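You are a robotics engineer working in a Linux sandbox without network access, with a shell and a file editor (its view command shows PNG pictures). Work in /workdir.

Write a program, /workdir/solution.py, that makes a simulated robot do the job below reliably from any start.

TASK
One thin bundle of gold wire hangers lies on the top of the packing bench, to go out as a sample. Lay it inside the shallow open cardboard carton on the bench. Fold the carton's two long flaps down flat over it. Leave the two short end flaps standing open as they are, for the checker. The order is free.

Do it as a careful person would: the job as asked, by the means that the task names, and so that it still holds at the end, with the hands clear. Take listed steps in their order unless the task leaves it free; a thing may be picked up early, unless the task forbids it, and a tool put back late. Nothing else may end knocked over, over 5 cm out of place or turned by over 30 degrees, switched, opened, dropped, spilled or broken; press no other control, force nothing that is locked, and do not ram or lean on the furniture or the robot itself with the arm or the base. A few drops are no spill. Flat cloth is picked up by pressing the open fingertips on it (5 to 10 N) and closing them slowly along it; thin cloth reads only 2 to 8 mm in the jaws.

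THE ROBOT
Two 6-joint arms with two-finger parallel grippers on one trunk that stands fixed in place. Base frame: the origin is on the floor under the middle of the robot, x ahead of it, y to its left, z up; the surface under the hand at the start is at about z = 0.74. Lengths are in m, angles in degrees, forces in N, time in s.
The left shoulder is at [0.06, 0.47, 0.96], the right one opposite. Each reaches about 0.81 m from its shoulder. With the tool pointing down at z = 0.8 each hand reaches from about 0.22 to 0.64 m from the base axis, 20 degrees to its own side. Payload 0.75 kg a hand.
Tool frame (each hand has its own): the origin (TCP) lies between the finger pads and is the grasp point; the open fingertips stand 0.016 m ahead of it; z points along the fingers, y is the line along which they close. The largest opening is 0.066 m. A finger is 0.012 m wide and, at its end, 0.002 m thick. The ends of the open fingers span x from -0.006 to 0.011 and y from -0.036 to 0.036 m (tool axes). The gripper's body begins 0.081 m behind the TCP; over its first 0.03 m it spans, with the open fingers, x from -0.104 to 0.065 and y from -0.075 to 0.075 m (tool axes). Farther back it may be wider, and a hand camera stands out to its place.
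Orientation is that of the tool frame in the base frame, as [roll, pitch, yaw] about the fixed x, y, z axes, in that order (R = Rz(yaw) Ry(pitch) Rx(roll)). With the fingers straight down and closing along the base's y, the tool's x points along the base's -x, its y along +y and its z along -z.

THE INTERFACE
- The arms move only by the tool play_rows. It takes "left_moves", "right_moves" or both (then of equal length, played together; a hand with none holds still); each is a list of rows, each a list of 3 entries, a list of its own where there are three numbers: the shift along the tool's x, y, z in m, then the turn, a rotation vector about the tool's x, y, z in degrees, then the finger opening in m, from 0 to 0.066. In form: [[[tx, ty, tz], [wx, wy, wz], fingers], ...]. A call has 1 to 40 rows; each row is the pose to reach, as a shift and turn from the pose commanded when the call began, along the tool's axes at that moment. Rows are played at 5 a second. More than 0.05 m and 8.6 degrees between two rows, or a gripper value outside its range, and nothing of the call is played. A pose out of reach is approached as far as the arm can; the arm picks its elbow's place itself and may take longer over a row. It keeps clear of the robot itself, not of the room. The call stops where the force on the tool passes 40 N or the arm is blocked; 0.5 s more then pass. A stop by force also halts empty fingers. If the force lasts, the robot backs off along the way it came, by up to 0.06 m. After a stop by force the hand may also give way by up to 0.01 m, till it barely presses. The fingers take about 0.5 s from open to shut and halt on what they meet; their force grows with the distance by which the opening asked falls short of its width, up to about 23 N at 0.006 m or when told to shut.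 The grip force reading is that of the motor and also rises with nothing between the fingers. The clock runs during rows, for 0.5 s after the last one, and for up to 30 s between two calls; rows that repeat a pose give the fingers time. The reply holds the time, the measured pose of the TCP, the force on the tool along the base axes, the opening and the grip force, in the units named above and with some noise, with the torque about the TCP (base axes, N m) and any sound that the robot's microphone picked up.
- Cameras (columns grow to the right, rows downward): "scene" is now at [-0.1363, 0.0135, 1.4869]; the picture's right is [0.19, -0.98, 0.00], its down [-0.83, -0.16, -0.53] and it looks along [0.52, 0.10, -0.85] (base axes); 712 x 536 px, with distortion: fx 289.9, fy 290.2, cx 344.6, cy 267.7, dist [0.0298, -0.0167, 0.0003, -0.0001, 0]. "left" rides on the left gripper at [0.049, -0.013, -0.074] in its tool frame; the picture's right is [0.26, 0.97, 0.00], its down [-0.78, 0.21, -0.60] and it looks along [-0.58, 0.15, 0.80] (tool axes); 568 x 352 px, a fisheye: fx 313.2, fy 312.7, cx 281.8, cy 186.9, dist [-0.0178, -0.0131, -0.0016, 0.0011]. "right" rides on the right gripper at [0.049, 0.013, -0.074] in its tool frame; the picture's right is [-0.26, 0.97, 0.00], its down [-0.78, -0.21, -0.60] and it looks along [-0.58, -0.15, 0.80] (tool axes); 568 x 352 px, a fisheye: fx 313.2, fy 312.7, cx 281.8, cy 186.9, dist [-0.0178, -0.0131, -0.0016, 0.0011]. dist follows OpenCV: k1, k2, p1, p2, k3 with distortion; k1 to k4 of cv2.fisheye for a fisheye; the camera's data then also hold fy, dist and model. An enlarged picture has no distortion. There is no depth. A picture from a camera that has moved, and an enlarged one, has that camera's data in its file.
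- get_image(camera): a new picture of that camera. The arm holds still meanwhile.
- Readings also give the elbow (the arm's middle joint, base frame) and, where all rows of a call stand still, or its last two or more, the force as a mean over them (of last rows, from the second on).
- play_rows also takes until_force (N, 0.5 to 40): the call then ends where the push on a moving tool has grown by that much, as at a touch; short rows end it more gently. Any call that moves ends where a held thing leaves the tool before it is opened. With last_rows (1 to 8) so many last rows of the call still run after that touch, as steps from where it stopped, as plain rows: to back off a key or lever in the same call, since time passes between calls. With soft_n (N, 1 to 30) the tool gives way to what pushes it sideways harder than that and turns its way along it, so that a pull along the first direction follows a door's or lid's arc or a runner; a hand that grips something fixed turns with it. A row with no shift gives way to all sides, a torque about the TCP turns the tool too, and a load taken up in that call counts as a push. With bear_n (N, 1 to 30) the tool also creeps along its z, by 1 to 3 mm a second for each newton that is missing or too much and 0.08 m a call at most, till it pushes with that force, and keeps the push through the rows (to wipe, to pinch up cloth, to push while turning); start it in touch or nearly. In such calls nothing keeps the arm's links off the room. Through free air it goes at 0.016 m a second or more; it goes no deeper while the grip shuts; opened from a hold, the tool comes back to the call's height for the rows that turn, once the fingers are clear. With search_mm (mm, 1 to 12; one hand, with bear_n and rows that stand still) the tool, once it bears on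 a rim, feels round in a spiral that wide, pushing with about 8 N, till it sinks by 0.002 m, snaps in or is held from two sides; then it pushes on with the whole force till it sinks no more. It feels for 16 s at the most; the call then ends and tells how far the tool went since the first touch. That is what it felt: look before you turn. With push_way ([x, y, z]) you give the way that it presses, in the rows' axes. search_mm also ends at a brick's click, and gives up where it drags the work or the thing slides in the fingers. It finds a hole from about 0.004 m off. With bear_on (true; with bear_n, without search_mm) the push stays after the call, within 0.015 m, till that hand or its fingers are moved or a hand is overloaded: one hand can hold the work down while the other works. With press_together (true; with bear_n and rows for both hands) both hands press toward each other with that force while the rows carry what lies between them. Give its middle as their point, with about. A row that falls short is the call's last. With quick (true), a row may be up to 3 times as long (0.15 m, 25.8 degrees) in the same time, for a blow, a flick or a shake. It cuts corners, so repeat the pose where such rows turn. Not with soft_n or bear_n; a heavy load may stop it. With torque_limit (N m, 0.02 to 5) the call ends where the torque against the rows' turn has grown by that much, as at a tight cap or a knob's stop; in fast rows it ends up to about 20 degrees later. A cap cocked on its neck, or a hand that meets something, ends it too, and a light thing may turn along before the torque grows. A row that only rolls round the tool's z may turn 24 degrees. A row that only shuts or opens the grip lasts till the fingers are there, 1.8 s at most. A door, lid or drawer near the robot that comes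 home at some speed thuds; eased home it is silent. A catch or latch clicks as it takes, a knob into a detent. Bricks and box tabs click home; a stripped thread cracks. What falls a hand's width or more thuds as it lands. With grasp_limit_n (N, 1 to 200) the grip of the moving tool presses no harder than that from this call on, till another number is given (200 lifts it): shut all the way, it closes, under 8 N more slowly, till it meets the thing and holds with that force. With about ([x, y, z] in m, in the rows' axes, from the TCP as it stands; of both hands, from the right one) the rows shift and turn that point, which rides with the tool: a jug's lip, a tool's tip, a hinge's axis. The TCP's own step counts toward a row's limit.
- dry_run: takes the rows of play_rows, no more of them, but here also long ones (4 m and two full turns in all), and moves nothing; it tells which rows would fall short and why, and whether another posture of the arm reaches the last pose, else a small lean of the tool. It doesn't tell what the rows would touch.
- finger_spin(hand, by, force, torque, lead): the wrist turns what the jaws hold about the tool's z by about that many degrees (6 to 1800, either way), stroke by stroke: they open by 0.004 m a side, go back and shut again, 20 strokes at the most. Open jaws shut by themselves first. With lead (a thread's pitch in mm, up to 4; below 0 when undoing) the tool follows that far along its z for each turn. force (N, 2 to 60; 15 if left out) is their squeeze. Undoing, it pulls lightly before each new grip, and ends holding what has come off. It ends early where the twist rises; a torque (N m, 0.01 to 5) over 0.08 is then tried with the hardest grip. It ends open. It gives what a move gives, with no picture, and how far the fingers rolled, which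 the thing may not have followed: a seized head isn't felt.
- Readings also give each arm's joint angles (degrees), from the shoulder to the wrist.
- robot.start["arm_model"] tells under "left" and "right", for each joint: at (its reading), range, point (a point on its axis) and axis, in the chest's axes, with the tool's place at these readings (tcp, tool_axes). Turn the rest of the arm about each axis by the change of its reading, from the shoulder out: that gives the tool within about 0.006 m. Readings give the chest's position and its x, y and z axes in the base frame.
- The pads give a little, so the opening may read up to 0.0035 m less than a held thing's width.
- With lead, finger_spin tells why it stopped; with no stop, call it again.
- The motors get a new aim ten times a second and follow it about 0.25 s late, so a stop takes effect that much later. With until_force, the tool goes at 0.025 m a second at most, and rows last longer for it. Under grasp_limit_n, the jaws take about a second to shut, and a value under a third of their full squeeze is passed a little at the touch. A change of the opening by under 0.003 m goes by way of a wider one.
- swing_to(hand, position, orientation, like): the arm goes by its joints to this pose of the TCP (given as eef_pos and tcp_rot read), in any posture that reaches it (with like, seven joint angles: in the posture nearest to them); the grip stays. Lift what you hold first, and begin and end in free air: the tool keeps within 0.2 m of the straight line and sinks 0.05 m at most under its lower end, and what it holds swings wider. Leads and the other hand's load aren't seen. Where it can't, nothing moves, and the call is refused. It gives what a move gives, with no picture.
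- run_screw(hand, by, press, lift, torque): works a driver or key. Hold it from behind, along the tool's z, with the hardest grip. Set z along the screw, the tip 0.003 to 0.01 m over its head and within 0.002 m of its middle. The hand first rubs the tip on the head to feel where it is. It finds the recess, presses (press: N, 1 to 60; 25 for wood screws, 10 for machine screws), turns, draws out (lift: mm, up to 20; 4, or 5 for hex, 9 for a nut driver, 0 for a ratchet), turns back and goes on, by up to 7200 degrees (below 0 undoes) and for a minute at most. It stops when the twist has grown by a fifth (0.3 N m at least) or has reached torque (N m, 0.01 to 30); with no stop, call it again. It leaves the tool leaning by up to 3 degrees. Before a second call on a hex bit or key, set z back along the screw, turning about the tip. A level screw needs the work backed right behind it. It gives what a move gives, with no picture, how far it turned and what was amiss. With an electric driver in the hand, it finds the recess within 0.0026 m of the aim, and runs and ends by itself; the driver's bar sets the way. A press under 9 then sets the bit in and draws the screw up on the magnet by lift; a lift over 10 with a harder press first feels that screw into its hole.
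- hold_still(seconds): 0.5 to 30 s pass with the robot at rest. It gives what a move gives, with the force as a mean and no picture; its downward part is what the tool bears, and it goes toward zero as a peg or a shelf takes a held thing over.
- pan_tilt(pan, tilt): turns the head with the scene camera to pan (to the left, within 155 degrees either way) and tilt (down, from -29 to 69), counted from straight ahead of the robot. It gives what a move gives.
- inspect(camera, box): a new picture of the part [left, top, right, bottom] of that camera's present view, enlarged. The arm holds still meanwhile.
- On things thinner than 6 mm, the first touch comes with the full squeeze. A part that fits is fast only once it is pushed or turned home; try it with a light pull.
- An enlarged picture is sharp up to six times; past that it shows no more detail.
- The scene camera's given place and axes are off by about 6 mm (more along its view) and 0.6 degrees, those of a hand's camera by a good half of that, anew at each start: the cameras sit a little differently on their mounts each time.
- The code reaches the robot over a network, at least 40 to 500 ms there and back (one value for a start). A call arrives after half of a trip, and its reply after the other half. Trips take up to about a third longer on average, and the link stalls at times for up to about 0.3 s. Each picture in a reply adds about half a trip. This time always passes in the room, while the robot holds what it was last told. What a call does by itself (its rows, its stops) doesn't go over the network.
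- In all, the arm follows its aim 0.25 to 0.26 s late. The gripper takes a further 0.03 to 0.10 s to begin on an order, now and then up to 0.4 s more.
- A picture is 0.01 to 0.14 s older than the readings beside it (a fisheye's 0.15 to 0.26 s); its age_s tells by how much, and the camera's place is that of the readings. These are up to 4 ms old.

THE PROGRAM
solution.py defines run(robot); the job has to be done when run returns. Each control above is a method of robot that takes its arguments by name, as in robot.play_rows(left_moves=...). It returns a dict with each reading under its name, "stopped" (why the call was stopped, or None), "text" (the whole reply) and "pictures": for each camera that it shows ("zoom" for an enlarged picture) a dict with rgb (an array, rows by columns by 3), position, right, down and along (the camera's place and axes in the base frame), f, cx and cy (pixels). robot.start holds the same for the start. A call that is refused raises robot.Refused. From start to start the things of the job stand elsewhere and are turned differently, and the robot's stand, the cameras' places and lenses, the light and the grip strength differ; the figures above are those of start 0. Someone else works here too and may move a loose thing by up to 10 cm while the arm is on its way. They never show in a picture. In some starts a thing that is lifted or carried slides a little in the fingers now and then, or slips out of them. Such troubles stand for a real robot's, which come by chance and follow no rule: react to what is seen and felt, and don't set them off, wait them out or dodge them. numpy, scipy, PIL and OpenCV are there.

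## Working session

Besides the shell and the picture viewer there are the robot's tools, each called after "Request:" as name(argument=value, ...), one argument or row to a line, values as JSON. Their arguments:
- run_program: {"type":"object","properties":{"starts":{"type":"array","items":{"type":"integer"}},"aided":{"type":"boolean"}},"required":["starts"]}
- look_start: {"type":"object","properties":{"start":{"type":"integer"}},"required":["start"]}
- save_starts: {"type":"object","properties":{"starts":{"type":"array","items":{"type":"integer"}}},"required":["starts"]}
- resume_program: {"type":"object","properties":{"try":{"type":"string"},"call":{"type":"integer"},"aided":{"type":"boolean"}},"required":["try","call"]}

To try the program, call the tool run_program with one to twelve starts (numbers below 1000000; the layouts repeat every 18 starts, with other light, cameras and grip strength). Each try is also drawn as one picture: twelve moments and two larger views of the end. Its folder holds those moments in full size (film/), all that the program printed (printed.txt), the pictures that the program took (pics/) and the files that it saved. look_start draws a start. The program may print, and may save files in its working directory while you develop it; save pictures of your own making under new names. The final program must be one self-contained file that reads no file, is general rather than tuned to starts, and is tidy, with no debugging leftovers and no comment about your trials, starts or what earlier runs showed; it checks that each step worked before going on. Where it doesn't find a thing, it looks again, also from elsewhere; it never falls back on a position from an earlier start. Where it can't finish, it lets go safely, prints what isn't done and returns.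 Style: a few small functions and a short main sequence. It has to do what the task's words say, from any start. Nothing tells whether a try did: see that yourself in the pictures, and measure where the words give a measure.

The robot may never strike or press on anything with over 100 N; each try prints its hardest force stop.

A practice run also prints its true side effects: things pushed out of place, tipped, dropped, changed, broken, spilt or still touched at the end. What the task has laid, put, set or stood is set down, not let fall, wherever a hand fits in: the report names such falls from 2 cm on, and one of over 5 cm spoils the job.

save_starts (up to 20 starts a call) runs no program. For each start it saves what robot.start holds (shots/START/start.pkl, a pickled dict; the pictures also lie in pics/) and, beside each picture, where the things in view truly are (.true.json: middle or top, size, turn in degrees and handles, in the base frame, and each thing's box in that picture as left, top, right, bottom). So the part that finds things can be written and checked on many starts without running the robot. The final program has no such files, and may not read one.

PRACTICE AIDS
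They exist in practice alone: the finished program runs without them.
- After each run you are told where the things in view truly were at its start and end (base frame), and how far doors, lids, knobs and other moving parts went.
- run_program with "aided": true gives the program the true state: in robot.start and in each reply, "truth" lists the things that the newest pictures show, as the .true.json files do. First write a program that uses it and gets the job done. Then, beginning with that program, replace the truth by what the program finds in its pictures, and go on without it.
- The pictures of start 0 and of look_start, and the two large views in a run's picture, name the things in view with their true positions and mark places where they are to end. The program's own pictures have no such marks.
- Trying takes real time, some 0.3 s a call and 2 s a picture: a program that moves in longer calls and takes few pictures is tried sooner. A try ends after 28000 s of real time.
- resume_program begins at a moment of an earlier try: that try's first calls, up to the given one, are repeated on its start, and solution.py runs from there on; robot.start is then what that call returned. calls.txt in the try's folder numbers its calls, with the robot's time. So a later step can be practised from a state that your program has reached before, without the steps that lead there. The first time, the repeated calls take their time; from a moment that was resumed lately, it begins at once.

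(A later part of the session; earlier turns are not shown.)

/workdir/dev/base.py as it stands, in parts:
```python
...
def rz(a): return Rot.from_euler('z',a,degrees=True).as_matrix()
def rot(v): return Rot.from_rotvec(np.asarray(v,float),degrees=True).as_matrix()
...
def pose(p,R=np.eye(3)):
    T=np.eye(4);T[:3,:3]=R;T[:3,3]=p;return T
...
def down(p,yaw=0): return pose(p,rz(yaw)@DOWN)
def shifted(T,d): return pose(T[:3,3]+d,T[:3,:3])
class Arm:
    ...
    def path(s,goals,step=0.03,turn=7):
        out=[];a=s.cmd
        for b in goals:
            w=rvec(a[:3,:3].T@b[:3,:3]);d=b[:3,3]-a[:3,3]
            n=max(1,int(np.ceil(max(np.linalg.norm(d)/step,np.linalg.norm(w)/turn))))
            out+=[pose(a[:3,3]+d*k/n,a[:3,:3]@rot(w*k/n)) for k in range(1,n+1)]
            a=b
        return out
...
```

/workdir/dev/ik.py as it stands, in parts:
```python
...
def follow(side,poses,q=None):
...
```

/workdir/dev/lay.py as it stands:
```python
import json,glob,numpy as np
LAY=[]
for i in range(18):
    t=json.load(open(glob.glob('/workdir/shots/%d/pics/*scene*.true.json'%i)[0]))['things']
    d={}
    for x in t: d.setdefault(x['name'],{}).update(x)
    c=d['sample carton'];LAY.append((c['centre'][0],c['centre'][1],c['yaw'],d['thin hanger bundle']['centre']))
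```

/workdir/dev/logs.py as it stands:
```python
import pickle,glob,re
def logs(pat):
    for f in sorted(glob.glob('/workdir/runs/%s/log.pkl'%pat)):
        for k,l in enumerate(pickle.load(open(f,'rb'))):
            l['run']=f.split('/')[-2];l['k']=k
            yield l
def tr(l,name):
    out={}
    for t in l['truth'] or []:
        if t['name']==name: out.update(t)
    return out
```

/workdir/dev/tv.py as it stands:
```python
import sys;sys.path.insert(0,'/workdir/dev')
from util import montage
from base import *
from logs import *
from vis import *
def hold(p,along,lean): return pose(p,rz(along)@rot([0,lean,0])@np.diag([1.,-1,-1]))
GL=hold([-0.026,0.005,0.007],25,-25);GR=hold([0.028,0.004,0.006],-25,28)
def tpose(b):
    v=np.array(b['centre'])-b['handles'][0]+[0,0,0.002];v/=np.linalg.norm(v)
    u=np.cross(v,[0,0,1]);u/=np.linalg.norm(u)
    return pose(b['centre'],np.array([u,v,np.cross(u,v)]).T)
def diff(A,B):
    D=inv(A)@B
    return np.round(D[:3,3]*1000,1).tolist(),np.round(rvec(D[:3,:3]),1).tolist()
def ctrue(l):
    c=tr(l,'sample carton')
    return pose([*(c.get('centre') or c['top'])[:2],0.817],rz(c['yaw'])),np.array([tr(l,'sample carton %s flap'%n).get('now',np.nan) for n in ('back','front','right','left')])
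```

```bash
cd /workdir && cut -c1-250 runs/010_start19/printed.txt | sed -n '1,200p' | grep -v "^\[\|^(" | head -70; grep -h "^flat\|^75\|^outside" runs/010*/printed.txt | cut -c1-170
```

```text
down left t 15.0 pos [0.3825, 0.4771, 0.7596] rot [179.8, -25.0, -64.9] err [ 2.8 -3.9  2.4] [-1.  -0.4 -0.1] F [1.6, 2.9, 6.2] T [-0.25, 0.16, -0.16] w 0.055 0.0 q [-16.3, 23.2, 0.0, 131.9, 52.1, 32.1, 52.1] 
shut left t 17.0 pos [0.3828, 0.4771, 0.7589] rot [179.8, -25.0, -64.6] err [ 3.1 -3.9  1.7] [-1.  -0.4  0.2] F [-2.0, 1.3, 6.8] T [0.09, -0.18, 0.05] w 0.0069 30.5 q [-16.3, 23.3, 0.0, 131.9, 52.4, 31.9, 52.1] 
shut t 17.0 err [ 1. -6.  2.] v [ 1.5 -1.1] w 0.0069 ([0.372, 0.45, 0.754], -91.0, 0, [0.278, 0.452, 0.756], [0.74, 0.768])
lift t 18.6 err [-1. -6. -1.] v [-0.6  6.5] w 0.0084 ([0.363, 0.451, 0.786], -90.0, 6, [0.27, 0.451, 0.779], [0.759, 0.813])
up t 21.1 err [-4. -4. -4.] v [-1.9  6.4] w 0.0084 ([0.371, 0.457, 0.983], -89.0, 6, [0.278, 0.455, 0.976], [0.957, 1.009])
H left t 25.3 pos [0.3602, 0.0895, 1.0188] rot [167.7, -22.9, -70.4] err [-0.4  4.6 -5.3] [ 0.6 -0.2 -0.5] F [-13.8, 11.9, -14.0] T [-0.24, -0.58, 0.13] w 0.0084 31.0 q [43.1, 14.6, 0.0, 82.4, 22.8, 69.5, 144.7] 
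H t 25.3 err [-4. -0. -5.] v [-2.2  8.6] w 0.0084 ([0.349, 0.069, 1.009], -98.0, 1, [0.257, 0.082, 1.013], [0.992, 1.025])
pre right t 30.0 pos [0.3362, 0.0171, 1.0681] rot [179.0, 27.3, -122.8] err [-1.2 -1.9  1.5] [-0.6 -0.  -0.1] F [-6.8, -12.0, -3.3] T [-0.36, 0.19, 0.01] w 0.0498 0.0 q [60.7, 22.6, 0.0, 61.4, -0.6, 68.7, 3.2] 
clock: 30.0
left_eef_pos: [0.3605, 0.0881, 1.0185]
left_tcp_rot: [167.8, -22.9, -70.5]
left_contact_force: [-10.1, 10.1, -10.8]
left_wrist_torque: [-0.08, -0.48, 0.0]
left_grip_width: 0.0084
left_finger_force: 31.0
left_joint angles: [43.2, 14.9, 0.0, 82.0, 22.7, 69.6, 144.8]
left_elbow: [0.1585, 0.
in right t 32.0 pos [0.3501, 0.0426, 1.0187] rot [178.9, 28.1, -122.5] err [-1.2 -0.7  5.2] [ 0.1 -0.4  0.2] F [-0.9, -1.6, 4.8] T [-0.39, 0.15, -0.01] w 0.0498 0.1 q [60.6, 28.4, 0.0, 61.7, -0.4, 61.8, 2.9] 
clock: 32.0
left_eef_pos: [0.3606, 0.0878, 1.0186]
left_tcp_rot: [167.8, -22.9, -70.5]
left_contact_force: [-9.4, 9.6, -9.9]
left_wrist_torque: [-0.11, -0.46, 0.03]
left_grip_width: 0.0084
left_finger_force: 31.0
left_joint angles: [43.3, 14.9, 0.0, 82.0, 22.7, 69.6, 144.8]
left_elbow: [0.1585, 0.37
in right t 32.9 pos [0.35, 0.0423, 1.0164] rot [178.7, 27.9, -122.8] err [-1.7  1.   6.7] [ 0.5 -0.6  0.4] F [1.7, 5.7, 7.6] T [-0.41, 0.1, 0.05] w 0.0498 0.0 q [60.6, 28.4, 0.0, 62.0, -0.3, 61.7, 3.1] 
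shut right t 34.9 pos [0.3494, 0.0425, 1.0135] rot [178.6, 27.5, -122.9] err [-2.3  1.2  3.8] [ 0.2 -0.3  0.3] F [-5.1, -8.8, -0.4] T [0.08, -0.13, 0.02] w 0.0067 30.2 q [60.6, 28.7, 0.0, 62.0, -0.3, 61.8, 3.2] 
both t 34.9 err [4. 2. 0.] v [ 0.2 -2.4] w 0.0067 ([0.35, 0.067, 1.008], -97.0, 2, [0.258, 0.079, 1.014], [0.991, 1.025])
let go left t 36.7 pos [0.3601, 0.0851, 1.0223] rot [167.0, -23.3, -69.8] err [-0.5  0.2 -1.8] [ 0.   0.3 -0.1] F [-2.3, 2.2, -2.1] T [-0.17, -0.07, 0.08] w 0.0498 0.0 q [43.3, 15.0, 0.0, 81.4, 23.4, 69.9, 145.3] 
back left t 38.0 pos [0.3671, 0.1134, 1.0716] rot [166.2, -22.1, -69.7] err [  1.5  -2.3 -15.1] [ 0.9  1.4 -0.4] F [1.9, -2.2, -7.1] T [-0.29, -0.19, 0.1] w 0.0498 0.0 q [39.8, 12.9, 0.0, 74.8, 23.2, 80.7, 145.8] 
took right t 41.8 pos [0.3512, 0.041, 0.9999] rot [179.4, 26.0, -122.4] err [-0.5 -0.3 -9.8] [-1.4 -0.1  0.5] F [-2.7, -3.1, 0.1] T [0.05, -0.5, -0.01] w 0.0078 30.5 q [60.6, 29.8, 0.0, 62.2, -0.7, 62.0, 2.9] 
took t 41.8 err [ 3.  3. -1.] v [2.8 3.7] w 0.0078 ([0.353, 0.066, 0.992], -100.0, 6, [0.261, 0.082, 0.988], [0.957, 1.027])
hover right t 44.9 pos [0.5094, -0.0892, 0.9861] rot [179.8, 26.3, -95.7] err [ -1.2  -3.  -10.9] [-1.7  0.4  0.4] F [-26.1, -17.9, -9.4] T [-0.1, -0.81, -0.14] w 0.0078 31.4 q [33.6, 37.5, 0.0, 51.9, 20.9, 74.5, -53.5] 
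hover t 44.9 err [2. 2. 3.] v [2.8 5.1] w 0.0078 ([0.499, -0.065, 0.982], -73.0, 6, [0.409, -0.092, 0.975], [0.95, 1.013])
fix [ -1.   4. -81.] 2.9
 right t 47.6 pos [0.5068, -0.0861, 0.8879] rot [-173.5, 28.7, -89.0] err [ -1.5  -3.7 -28.7] [-2.1  1.8  0.9] F [16.2, 10.3, -4.3] T [-0.18, -0.22, 0.11] w 0.0078 31.2 q [34.1, 37.8, 0.0, 71.3, 25.4, 51.7, -67.9] 
0.21 t 47.6 err [3. 4. 2.] v [3.5 4.9] w 0.0078 ([0.497, -0.063, 0.883], -71.0, 12, [0.41, -0.094, 0.866], [0.841, 0.925])
fix [  2.   2. -27.] -0.2
 right t 49.2 pos [0.5111, -0.083, 0.8845] rot [-171.4, 29.6, -88.0] err [ 1.2 -2.6 -5.1] [-1.1 -0.   1.1] F [4.5, 1.6, 0.1] T [-0.38, -0.17, 0.23] w 0.0078 31.4 q [34.2, 38.0, 0.0, 72.1, 26.3, 48.8, -69.4] 
0.17 t 49.2 err [3. 4. 2.] v [3.8 5.4] w 0.0078 ([0.502, -0.06, 0.88], -71.0, 14, [0.416, -0.09, 0.859], [0.835, 0.924])
fix [ -4.  -1. -48.] -0.2
 right t 51.3 pos [0.5045, -0.0839, 0.8381] rot [-171.3, 29.7, -88.4] err [-1.  -2.4 -3.5] [-1.  -0.1  0.9] F [3.9, 2.6, -0.2] T [-0.31, -0.19, 0.21] w 0.0078 31.3 q [34.6, 40.7, 0.0, 77.0, 29.4, 41.6, -73.3] 
0.14 t 51.3 err [3. 4. 1.] v [4.1 5.2] w 0.0078 ([0.496, -0.061, 0.833], -72.0, 14, [0.409, -0.09, 0.812], [0.788, 0.878])
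side t 52.5 err [4. 3. 3.] v [2.2 2.8] w 0.0072 ([0.48, -0.068, 0.815], -69.0, 11, [0.394, -0.1, 0.801], [0.778, 0.853])
low right t 53.8 pos [0.4922, -0.0872, 0.8182] rot [-171.5, 29.9, -88.2] err [-1.9 -1.8 -3.4] [-0.8  0.1  1.2] F [4.5, 3.6, -0.5] T [-0.3, -0.2, 0.26] w 0.0072 31.2 q [35.0, 40.7, 0.0, 81.3, 32.5, 37.9, -77.0] 
low t 53.8 err [5. 3. 3.] v [3.  3.5] w 0.0072 ([0.483, -0.066, 0.815], -69.0, 13, [0.397, -0.097, 0.797], [0.772, 0.858])
low right t 55.0 pos [0.4884, -0.0882, 0.7928] rot [-174.5, 29.0, -89.6] err [-6.  -2.9 -8.6] [-0.9  0.2  1.3] F [-20.0, -12.7, 0.4] T [0.05, -0.87, -0.2] w 0.0073 30.7 q [34.8, 43.9, 0.0, 80.1, 33.2, 38.9, -77.2] 
low t 55.0 err [5. 3. 4.] v [3.2 3.8] w 0.0073 ([0.479, -0.067, 0.79], -70.0, 11, [0.392, -0.098, 0.776], [0.751, 0.829])
low right t 56.3 pos [0.4897, -0.0876, 0.7742] rot [-177.2, 28.0, -91.5] err [-5.  -2.4 -6.9] [-0.9  0.   0.7] F [-19.9, -13.1, 0.2] T [-0.03, -0.68, -0.24] w 0.0073 31.4 q [34.7, 47.2, 0.0, 77.3, 32.6, 40.6, -75.5] 
low t 56.3 err [4. 3. 2.] v [2.3 1.4] w 0.0073 ([0.48, -0.066, 0.77], -70.0, 5, [0.392, -0.098, 0.764], [0.748, 0.793])
low right t 57.5 pos [0.4932, -0.0848, 0.7646] rot [-179.6, 27.9, -92.8] err [-1.8  0.3  3.7] [-0.  -0.4  0.6] F [-21.0, -13.9, 8.0] T [-0.08, -0.56, -0.13] w 0.0069 30.9 q [34.3, 49.9, 0.0, 73.9, 32.7, 43.1, -74.5] 
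low t 57.5 err [4. 3. 3.] v [ 1.5 -2.1] w 0.0069 ([0.483, -0.063, 0.761], -69.0, 0, [0.395, -0.096, 0.764], [0.748, 0.775])
open t 60.2 err [5. 3. 2.] v [ 1.8 -2.3] w 0.0299 ([0.483, -0.063, 0.761], -69.0, 0, [0.395, -0.096, 0.764], [0.748, 0.775])
fold 1 left -0.14
outside left t 71.2 pos [0.5851, 0.1213, 0.8933] rot [-165.4, 9.9, -158.6] err [ 0.8 -0.3  6. ] [-0.7 -0.2  0.1] F [-13.7, 9.4, -0.2] T [-0.12, -0.18, -0.02] w 0.0001 24.0 q [33.4, 51.0, 0.0, 42.5, 0.6, 68.9, 53.4] 
75 left t 74.4 pos [0.4815, 0.0372, 0.8574] rot [-172.2, 3.2, -159.9] err [2.3 0.4 6.4] [-0.5 -0.1 -0.1] F [3.2, -2.4, 5.4] T [0.3, 0.17, -0.06] w 0.0001 23.8 q [45.7, 53.6, 0.0, 43.2, 0.3, 74.8, 65.4] 
flat left t 76.1 pos [0.4813, 0.035, 0.8373] rot [-172.5, 3.1, -160.0] err [ 2.3 -1.5 16.4] [-0.9 -0.6 -0.2] F [-17.7, 19.2, 10.2] T [-0.02, 0.14, -0.04] w 0.0001 22.8 q [45.8, 55.5, 0.0, 43.3, 0.3, 73.1, 65.5] 
fold -1 right 0
outside right t 86.0 pos [0.3279, -0.123, 0.8945] rot [179.8, 0.6, -160.2] err [1.9 2.4 6.5] [ 0.4 -0.5 -0.2] F [3.0, 3.0, 7.3] T [-0.29, 0.23, 0.02] w 0.0 24.4 q [52.4, 21.0, 0.0, 93.5, -0.2, 64.9, 32.6] 
75 right t 89.4 pos [0.4446, -0.0803, 0.8536] rot [-179.8, -0.4, -160.0] err [-3.1  0.8  2.5] [-0.3  0.3  0. ] F [-18.7, -16.8, 1.4] T [-0.32, 0.25, -0.01] w 0.0 24.1 q [45.4, 46.2, 0.0, 57.6, 0.0, 76.7, 25.4] 
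flat right t 91.1 pos [0.4507, -0.0772, 0.8337] rot [179.7, 0.7, -160.1] err [ 2.6  3.8 12.7] [ 0.5 -0.6 -0.1] F [4.6, 5.2, 12.5] T [-0.42, 0.39, -0.01] w 0.0 24.1 q [45.2, 48.1, 0.0, 57.9, 0.0, 73.2, 25.3] 
outside left t 71.2 pos [0.5851, 0.1213, 0.8933] rot [-165.4, 9.9, -158.6] err [ 0.8 -0.3  6. ] [-0.7 -0.2  0.1] F [-13.7, 9.4, -0.2] T [-0.12, -0.18, -0.02] w 0.0001 24.
75 left t 74.4 pos [0.4815, 0.0372, 0.8574] rot [-172.2, 3.2, -159.9] err [2.3 0.4 6.4] [-0.5 -0.1 -0.1] F [3.2, -2.4, 5.4] T [0.3, 0.17, -0.06] w 0.0001 23.8 q [45.7, 53
flat left t 76.1 pos [0.4813, 0.035, 0.8373] rot [-172.5, 3.1, -160.0] err [ 2.3 -1.5 16.4] [-0.9 -0.6 -0.2] F [-17.7, 19.2, 10.2] T [-0.02, 0.14, -0.04] w 0.0001 22.8 q 
outside right t 86.0 pos [0.3279, -0.123, 0.8945] rot [179.8, 0.6, -160.2] err [1.9 2.4 6.5] [ 0.4 -0.5 -0.2] F [3.0, 3.0, 7.3] T [-0.29, 0.23, 0.02] w 0.0 24.4 q [52.4, 
75 right t 89.4 pos [0.4446, -0.0803, 0.8536] rot [-179.8, -0.4, -160.0] err [-3.1  0.8  2.5] [-0.3  0.3  0. ] F [-18.7, -16.8, 1.4] T [-0.32, 0.25, -0.01] w 0.0 24.1 q [
flat right t 91.1 pos [0.4507, -0.0772, 0.8337] rot [179.7, 0.7, -160.1] err [ 2.6  3.8 12.7] [ 0.5 -0.6 -0.1] F [4.6, 5.2, 12.5] T [-0.42, 0.39, -0.01] w 0.0 24.1 q [45.
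outside left t 69.9 pos [0.4308, 0.0894, 0.8965] rot [179.2, 0.2, 59.2] err [ 1.8 -1.1  8.5] [-0.6 -0.6  0.2] F [1.9, -2.7, 6.1] T [0.15, 0.28, -0.03] w 0.0 25.4 q [45.8,
75 left t 73.3 pos [0.3986, -0.039, 0.8596] rot [170.7, 4.3, 58.7] err [1.9 0.9 8.7] [-0.1 -0.2  0.1] F [-4.3, 7.7, 3.7] T [0.31, 0.14, -0.06] w 0.0 26.0 q [56.4, 54.0, 0
flat left t 75.0 pos [0.3986, -0.0419, 0.8318] rot [171.2, 4.1, 58.6] err [ 2.  -1.5 11. ] [-0.5 -0.5 -0.1] F [-12.7, 19.1, 4.9] T [-0.16, -0.05, 0.0] w 0.0 25.8 q [56.5,
outside right t 85.1 pos [0.3205, -0.226, 0.8948] rot [-179.9, 0.9, -121.2] err [1.5 2.4 6.8] [ 0.7 -0.6 -0.2] F [2.1, 2.9, 6.9] T [-0.25, 0.34, -0.03] w 0.0 25.3 q [43.1
75 right t 88.5 pos [0.3999, -0.1292, 0.8542] rot [179.9, -0.3, -121.2] err [-3.9 -1.1  3.1] [-0.2  0.2 -0.2] F [-14.2, -13.3, 1.7] T [-0.34, 0.38, -0.05] w 0.0 26.0 q [4
flat right t 90.0 pos [0.4051, -0.1247, 0.8357] rot [-179.9, 0.8, -121.2] err [ 1.1  3.1 14.7] [ 0.6 -0.5 -0.2] F [0.6, 1.6, 18.5] T [-0.56, 0.58, -0.05] w 0.0 25.8 q [45
outside right t 95.3 pos [0.3602, -0.2136, 0.8948] rot [-179.5, 0.8, -81.1] err [1.7 2.3 6.8] [ 0.9 -0.4 -0.1] F [0.6, 2.0, 5.5] T [-0.21, 0.24, -0.04] w 0.0001 15.6 q [4
75 right t 99.1 pos [0.3788, -0.0826, 0.8562] rot [179.8, 0.2, -81.2] err [-0.9 -1.3  5.1] [ 0.2  0.2 -0.2] F [-10.7, -12.7, 1.6] T [-0.26, 0.25, 0.02] w 0.0001 15.9 q [5
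flat right t 101.8 pos [0.3819, -0.0783, 0.8356] rot [-179.4, 0.9, -81.2] err [ 2.2  2.6 14.6] [ 1.  -0.5 -0.2] F [2.1, 2.2, 15.5] T [-0.46, 0.36, -0.01] w 0.0001 16.0 q 
outside left t 113.7 pos [0.3769, 0.1191, 0.8972] rot [179.7, 0.8, 99.2] err [ 0.8 -1.9  9.2] [-0.7 -0.4  0.2] F [4.2, -2.9, 5.1] T [0.23, 0.31, 0.04] w 0.0 16.7 q [47.8,
75 left t 117.6 pos [0.4156, -0.0039, 0.858] rot [177.5, 4.8, 98.8] err [-0.6 -1.3  6.9] [-0.4 -0.2 -0.1] F [6.5, -8.6, 5.2] T [0.31, 0.2, 0.03] w 0.0 17.4 q [53.1, 53.3,
flat left t 120.2 pos [0.4162, -0.0039, 0.835] rot [177.8, 4.1, 98.9] err [-0.3 -0.7 14. ] [-0.5 -0.4 -0. ] F [-16.1, 22.0, 10.1] T [0.42, 0.34, 0.06] w 0.0 16.9 q [53.1,
```

```bash
cd /workdir && cat > dev/t.py <<'E'
import sys;sys.path.insert(0,'/workdir/dev')
from tv import *
from lay import LAY
SH={'left':np.array([0.06,0.47,0.96]),'right':np.array([0.06,-0.47,0.96])}
for i,(x,y,yaw,b) in enumerate(LAY):
    o=[]
    for s,G in (('left',GL),('right',GR)):
        for a in ((yaw+190)%180-190,(yaw+190)%180-10):
            o.append((s[0],int(a),[round(float(np.linalg.norm((pose([x,y,0.761+z],rz(a)@rot([t,0,0]))@G@[0,0,-0.2,1])[:3]-SH[s])),2) for z,t in ((0.23,7),(0.07,7),(0,-7))]))
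    print(i,*o)
E
python dev/t.py
```

```text
0 ('l', -72, [0.56, 0.52, 0.53]) ('l', 108, [0.78, 0.75, 0.74]) ('r', -72, [0.47, 0.42, 0.46]) ('r', 108, [0.67, 0.64, 0.6])
1 ('l', -71, [0.61, 0.57, 0.59]) ('l', 109, [0.83, 0.8, 0.79]) ('r', -71, [0.54, 0.5, 0.54]) ('r', 109, [0.73, 0.7, 0.66])
2 ('l', -74, [0.55, 0.51, 0.52]) ('l', 106, [0.76, 0.73, 0.72]) ('r', -74, [0.49, 0.44, 0.48]) ('r', 106, [0.7, 0.66, 0.63])
3 ('l', -52, [0.55, 0.51, 0.51]) ('l', 128, [0.75, 0.72, 0.71]) ('r', -52, [0.56, 0.52, 0.57]) ('r', 128, [0.71, 0.68, 0.64])
4 ('l', -116, [0.6, 0.56, 0.6]) ('l', 64, [0.78, 0.76, 0.72]) ('r', -116, [0.47, 0.43, 0.44]) ('r', 64, [0.7, 0.67, 0.66])
5 ('l', -186, [0.79, 0.76, 0.79]) ('l', -6, [0.74, 0.71, 0.67]) ('r', -186, [0.54, 0.5, 0.46]) ('r', -6, [0.61, 0.58, 0.6])
6 ('l', -68, [0.58, 0.54, 0.54]) ('l', 112, [0.79, 0.76, 0.75]) ('r', -68, [0.5, 0.46, 0.5]) ('r', 112, [0.69, 0.66, 0.62])
7 ('l', -70, [0.63, 0.59, 0.6]) ('l', 110, [0.84, 0.82, 0.8]) ('r', -70, [0.54, 0.5, 0.54]) ('r', 110, [0.72, 0.69, 0.65])
8 ('l', -88, [0.51, 0.47, 0.49]) ('l', 92, [0.73, 0.7, 0.68]) ('r', -88, [0.47, 0.43, 0.45]) ('r', 92, [0.7, 0.67, 0.65])
9 ('l', -47, [0.59, 0.56, 0.54]) ('l', 133, [0.77, 0.74, 0.75]) ('r', -47, [0.55, 0.51, 0.56]) ('r', 133, [0.68, 0.64, 0.6])
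10 ('l', -163, [0.85, 0.82, 0.86]) ('l', 17, [0.89, 0.86, 0.82]) ('r', -163, [0.48, 0.44, 0.42]) ('r', 17, [0.67, 0.64, 0.64])
11 ('l', -30, [0.69, 0.66, 0.63]) ('l', 150, [0.82, 0.8, 0.81]) ('r', -30, [0.56, 0.53, 0.56]) ('r', 150, [0.59, 0.56, 0.51])
12 ('l', -171, [0.7, 0.67, 0.7]) ('l', 9, [0.69, 0.66, 0.61]) ('r', -171, [0.6, 0.56, 0.53]) ('r', 9, [0.7, 0.67, 0.69])
13 ('l', -116, [0.58, 0.54, 0.58]) ('l', 64, [0.75, 0.72, 0.68]) ('r', -116, [0.51, 0.47, 0.48]) ('r', 64, [0.75, 0.72, 0.7])
14 ('l', -96, [0.59, 0.55, 0.59]) ('l', 84, [0.8, 0.77, 0.74]) ('r', -96, [0.5, 0.46, 0.49]) ('r', 84, [0.74, 0.71, 0.68])
15 ('l', -67, [0.65, 0.61, 0.62]) ('l', 113, [0.86, 0.84, 0.82]) ('r', -67, [0.51, 0.46, 0.51]) ('r', 113, [0.67, 0.64, 0.6])
16 ('l', -50, [0.56, 0.52, 0.51]) ('l', 130, [0.75, 0.72, 0.72]) ('r', -50, [0.57, 0.54, 0.58]) ('r', 130, [0.72, 0.69, 0.64])
17 ('l', -61, [0.54, 0.5, 0.5]) ('l', 119, [0.74, 0.71, 0.7]) ('r', -61, [0.54, 0.5, 0.54]) ('r', 119, [0.72, 0.69, 0.65])
```

```bash
cd /workdir && cat > dev/t.py <<'E'
import sys;sys.path.insert(0,'/workdir/dev')
from tv import *
from lay import LAY
from ik import *
LP=down([0.30,0.45,1.08]);RP=down([0.2,-0.33,1.12])
B=pose([0.378,0.503,0.754],rz(-90))
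for p,yaw in (([0.35,0.06,1.02],-100),([0.30,0.0,1.02],-100),([0.30,0.0,1.02],-105),([0.32,0.0,1.01],-110)):
    H=pose(p,rz(yaw)@rot([-11,-4,0]));H2=pose(p,rz(yaw))
    print(p,yaw,follow('left',[LP,B@GL,shifted(B,[0,0,.25])@GL,H@GL])[0][-1],follow('right',[RP,H2@GR])[0][-1])
H2=pose([0.31,0,1.01],rz(-105))
for i,(x,y,yaw,b) in enumerate(LAY):
    a=(yaw+200)%180-200
    P=lambda z,t:pose([x,y,0.761+z],rz(a)@rot([t,0,0]))
    print(i,a,'L',follow('left',[LP,B@GL,shifted(B,[0,0,.25])@GL,P(.23,7)@GL,P(0,-7)@GL])[0][-2:-1],'R',follow('right',[RP,H2@GR,P(.23,7)@GR,P(0,-7)@GR])[0][-2:])
E
python dev/t.py
```

```text
[0.35, 0.06, 1.02] -100 ([43, 15, 81, 23, 70, 146], np.float64(0.0)) ([61, 26, 64, -3, 62, 7], np.float64(0.0))
[0.3, 0.0, 1.02] -100 ([53, 17, 78, 20, 67, 156], np.float64(0.0)) ([63, 10, 88, -5, 54, 10], np.float64(0.0))
[0.3, 0.0, 1.02] -105 ([53, 19, 75, 22, 70, 151], np.float64(0.0)) ([65, 10, 88, -8, 55, 18], np.float64(0.0))
[0.32, 0.0, 1.01] -110 ([50, 24, 70, 24, 74, 143], np.float64(0.0)) ([63, 13, 86, -10, 55, 22], np.float64(0.0))
0 -72.0 L [([61, 35, 54, -13, 65, 195], np.float64(0.0))] R [([41, 14, 89, 20, 51, -53], np.float64(0.0)), ([39, 41, 92, 36, 39, -69], np.float64(0.0))]
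1 -71.0 L [([52, 61, 5, -9, 86, 183], np.float64(0.005))] R [([34, 30, 64, 22, 62, -58], np.float64(0.0)), ([33, 54, 63, 29, 54, -65], np.float64(0.0))]
2 -74.0 L [([58, 31, 62, -11, 61, 191], np.float64(0.0))] R [([43, 17, 84, 18, 51, -47], np.float64(0.0)), ([41, 43, 86, 33, 39, -63], np.float64(0.0))]
3 -52.0 L [([58, 32, 60, -21, 68, 214], np.float64(0.0))] R [([40, 36, 55, 26, 71, -69], np.float64(0.0)), ([40, 60, 52, 28, 64, -73], np.float64(0.0))]
4 -116.0 L [([49, 50, 27, 14, 78, 137], np.float64(0.0))] R [([50, 14, 89, -15, 48, 17], np.float64(0.0)), ([45, 37, 99, 10, 19, -2], np.float64(0.0))]
5 -186.0 L [([47, 65, 5, 25, 109, 75], np.float64(0.17))] R [([54, 30, 64, -31, 90, 85], np.float64(0.0)), ([51, 41, 91, -36, 44, 109], np.float64(0.0))]
6 -68.0 L [([58, 39, 48, -14, 68, 196], np.float64(0.0))] R [([39, 21, 79, 23, 56, -59], np.float64(0.0)), ([37, 46, 80, 32, 46, -70], np.float64(0.0))]
7 -70.0 L [([53, 57, 14, -9, 81, 186], np.float64(0.02))] R [([32, 30, 64, 23, 63, -61], np.float64(0.0)), ([31, 55, 63, 29, 55, -68], np.float64(0.0))]
8 -88.0 L [([57, 23, 75, -3, 54, 174], np.float64(0.0))] R [([52, 14, 89, 3, 45, -18], np.float64(0.0)), ([48, 39, 94, 30, 27, -43], np.float64(0.0))]
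9 -47.0 L [([61, 46, 36, -22, 80, 217], np.float64(0.0))] R [([36, 32, 60, 29, 73, -79], np.float64(0.0)), ([36, 57, 58, 28, 65, -82], np.float64(0.0))]
10 -163.0 L [([47, 66, 6, 22, 95, 97], np.float64(0.227))] R [([39, 17, 85, -30, 63, 55], np.float64(0.0)), ([33, 35, 103, -33, 22, 71], np.float64(0.0))]
11 -30.0 L [([64, 59, 14, -25, 94, 232], np.float64(0.081))] R [([27, 36, 54, 31, 89, -100], np.float64(0.0)), ([29, 58, 55, 25, 77, -102], np.float64(0.0))]
12 -171.0 L [([40, 61, 10, 27, 105, 82], np.float64(0.086))] R [([59, 48, 32, -32, 96, 69], np.float64(0.0)), ([55, 51, 71, -30, 48, 91], np.float64(0.0))]
13 -116.0 L [([45, 39, 48, 17, 70, 130], np.float64(0.0))] R [([53, 23, 76, -16, 53, 19], np.float64(0.0)), ([48, 43, 87, 5, 25, 6], np.float64(0.0))]
14 -96.0 L [([49, 45, 37, 5, 70, 156], np.float64(0.0))] R [([43, 21, 79, 4, 49, -20], np.float64(0.0)), ([39, 44, 84, 26, 32, -39], np.float64(0.0))]
15 -67.0 L [([58, 62, 7, -12, 85, 192], np.float64(0.04))] R [([29, 21, 78, 27, 61, -70], np.float64(0.0)), ([28, 47, 78, 32, 51, -78], np.float64(0.0))]
16 -50.0 L [([57, 34, 57, -21, 69, 215], np.float64(0.0))] R [([39, 39, 48, 26, 75, -70], np.float64(0.0)), ([39, 64, 45, 27, 69, -74], np.float64(0.0))]
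17 -61.0 L [([57, 28, 66, -17, 62, 204], np.float64(0.0))] R [([42, 29, 65, 23, 63, -60], np.float64(0.0)), ([41, 54, 64, 29, 54, -67], np.float64(0.0))]
```

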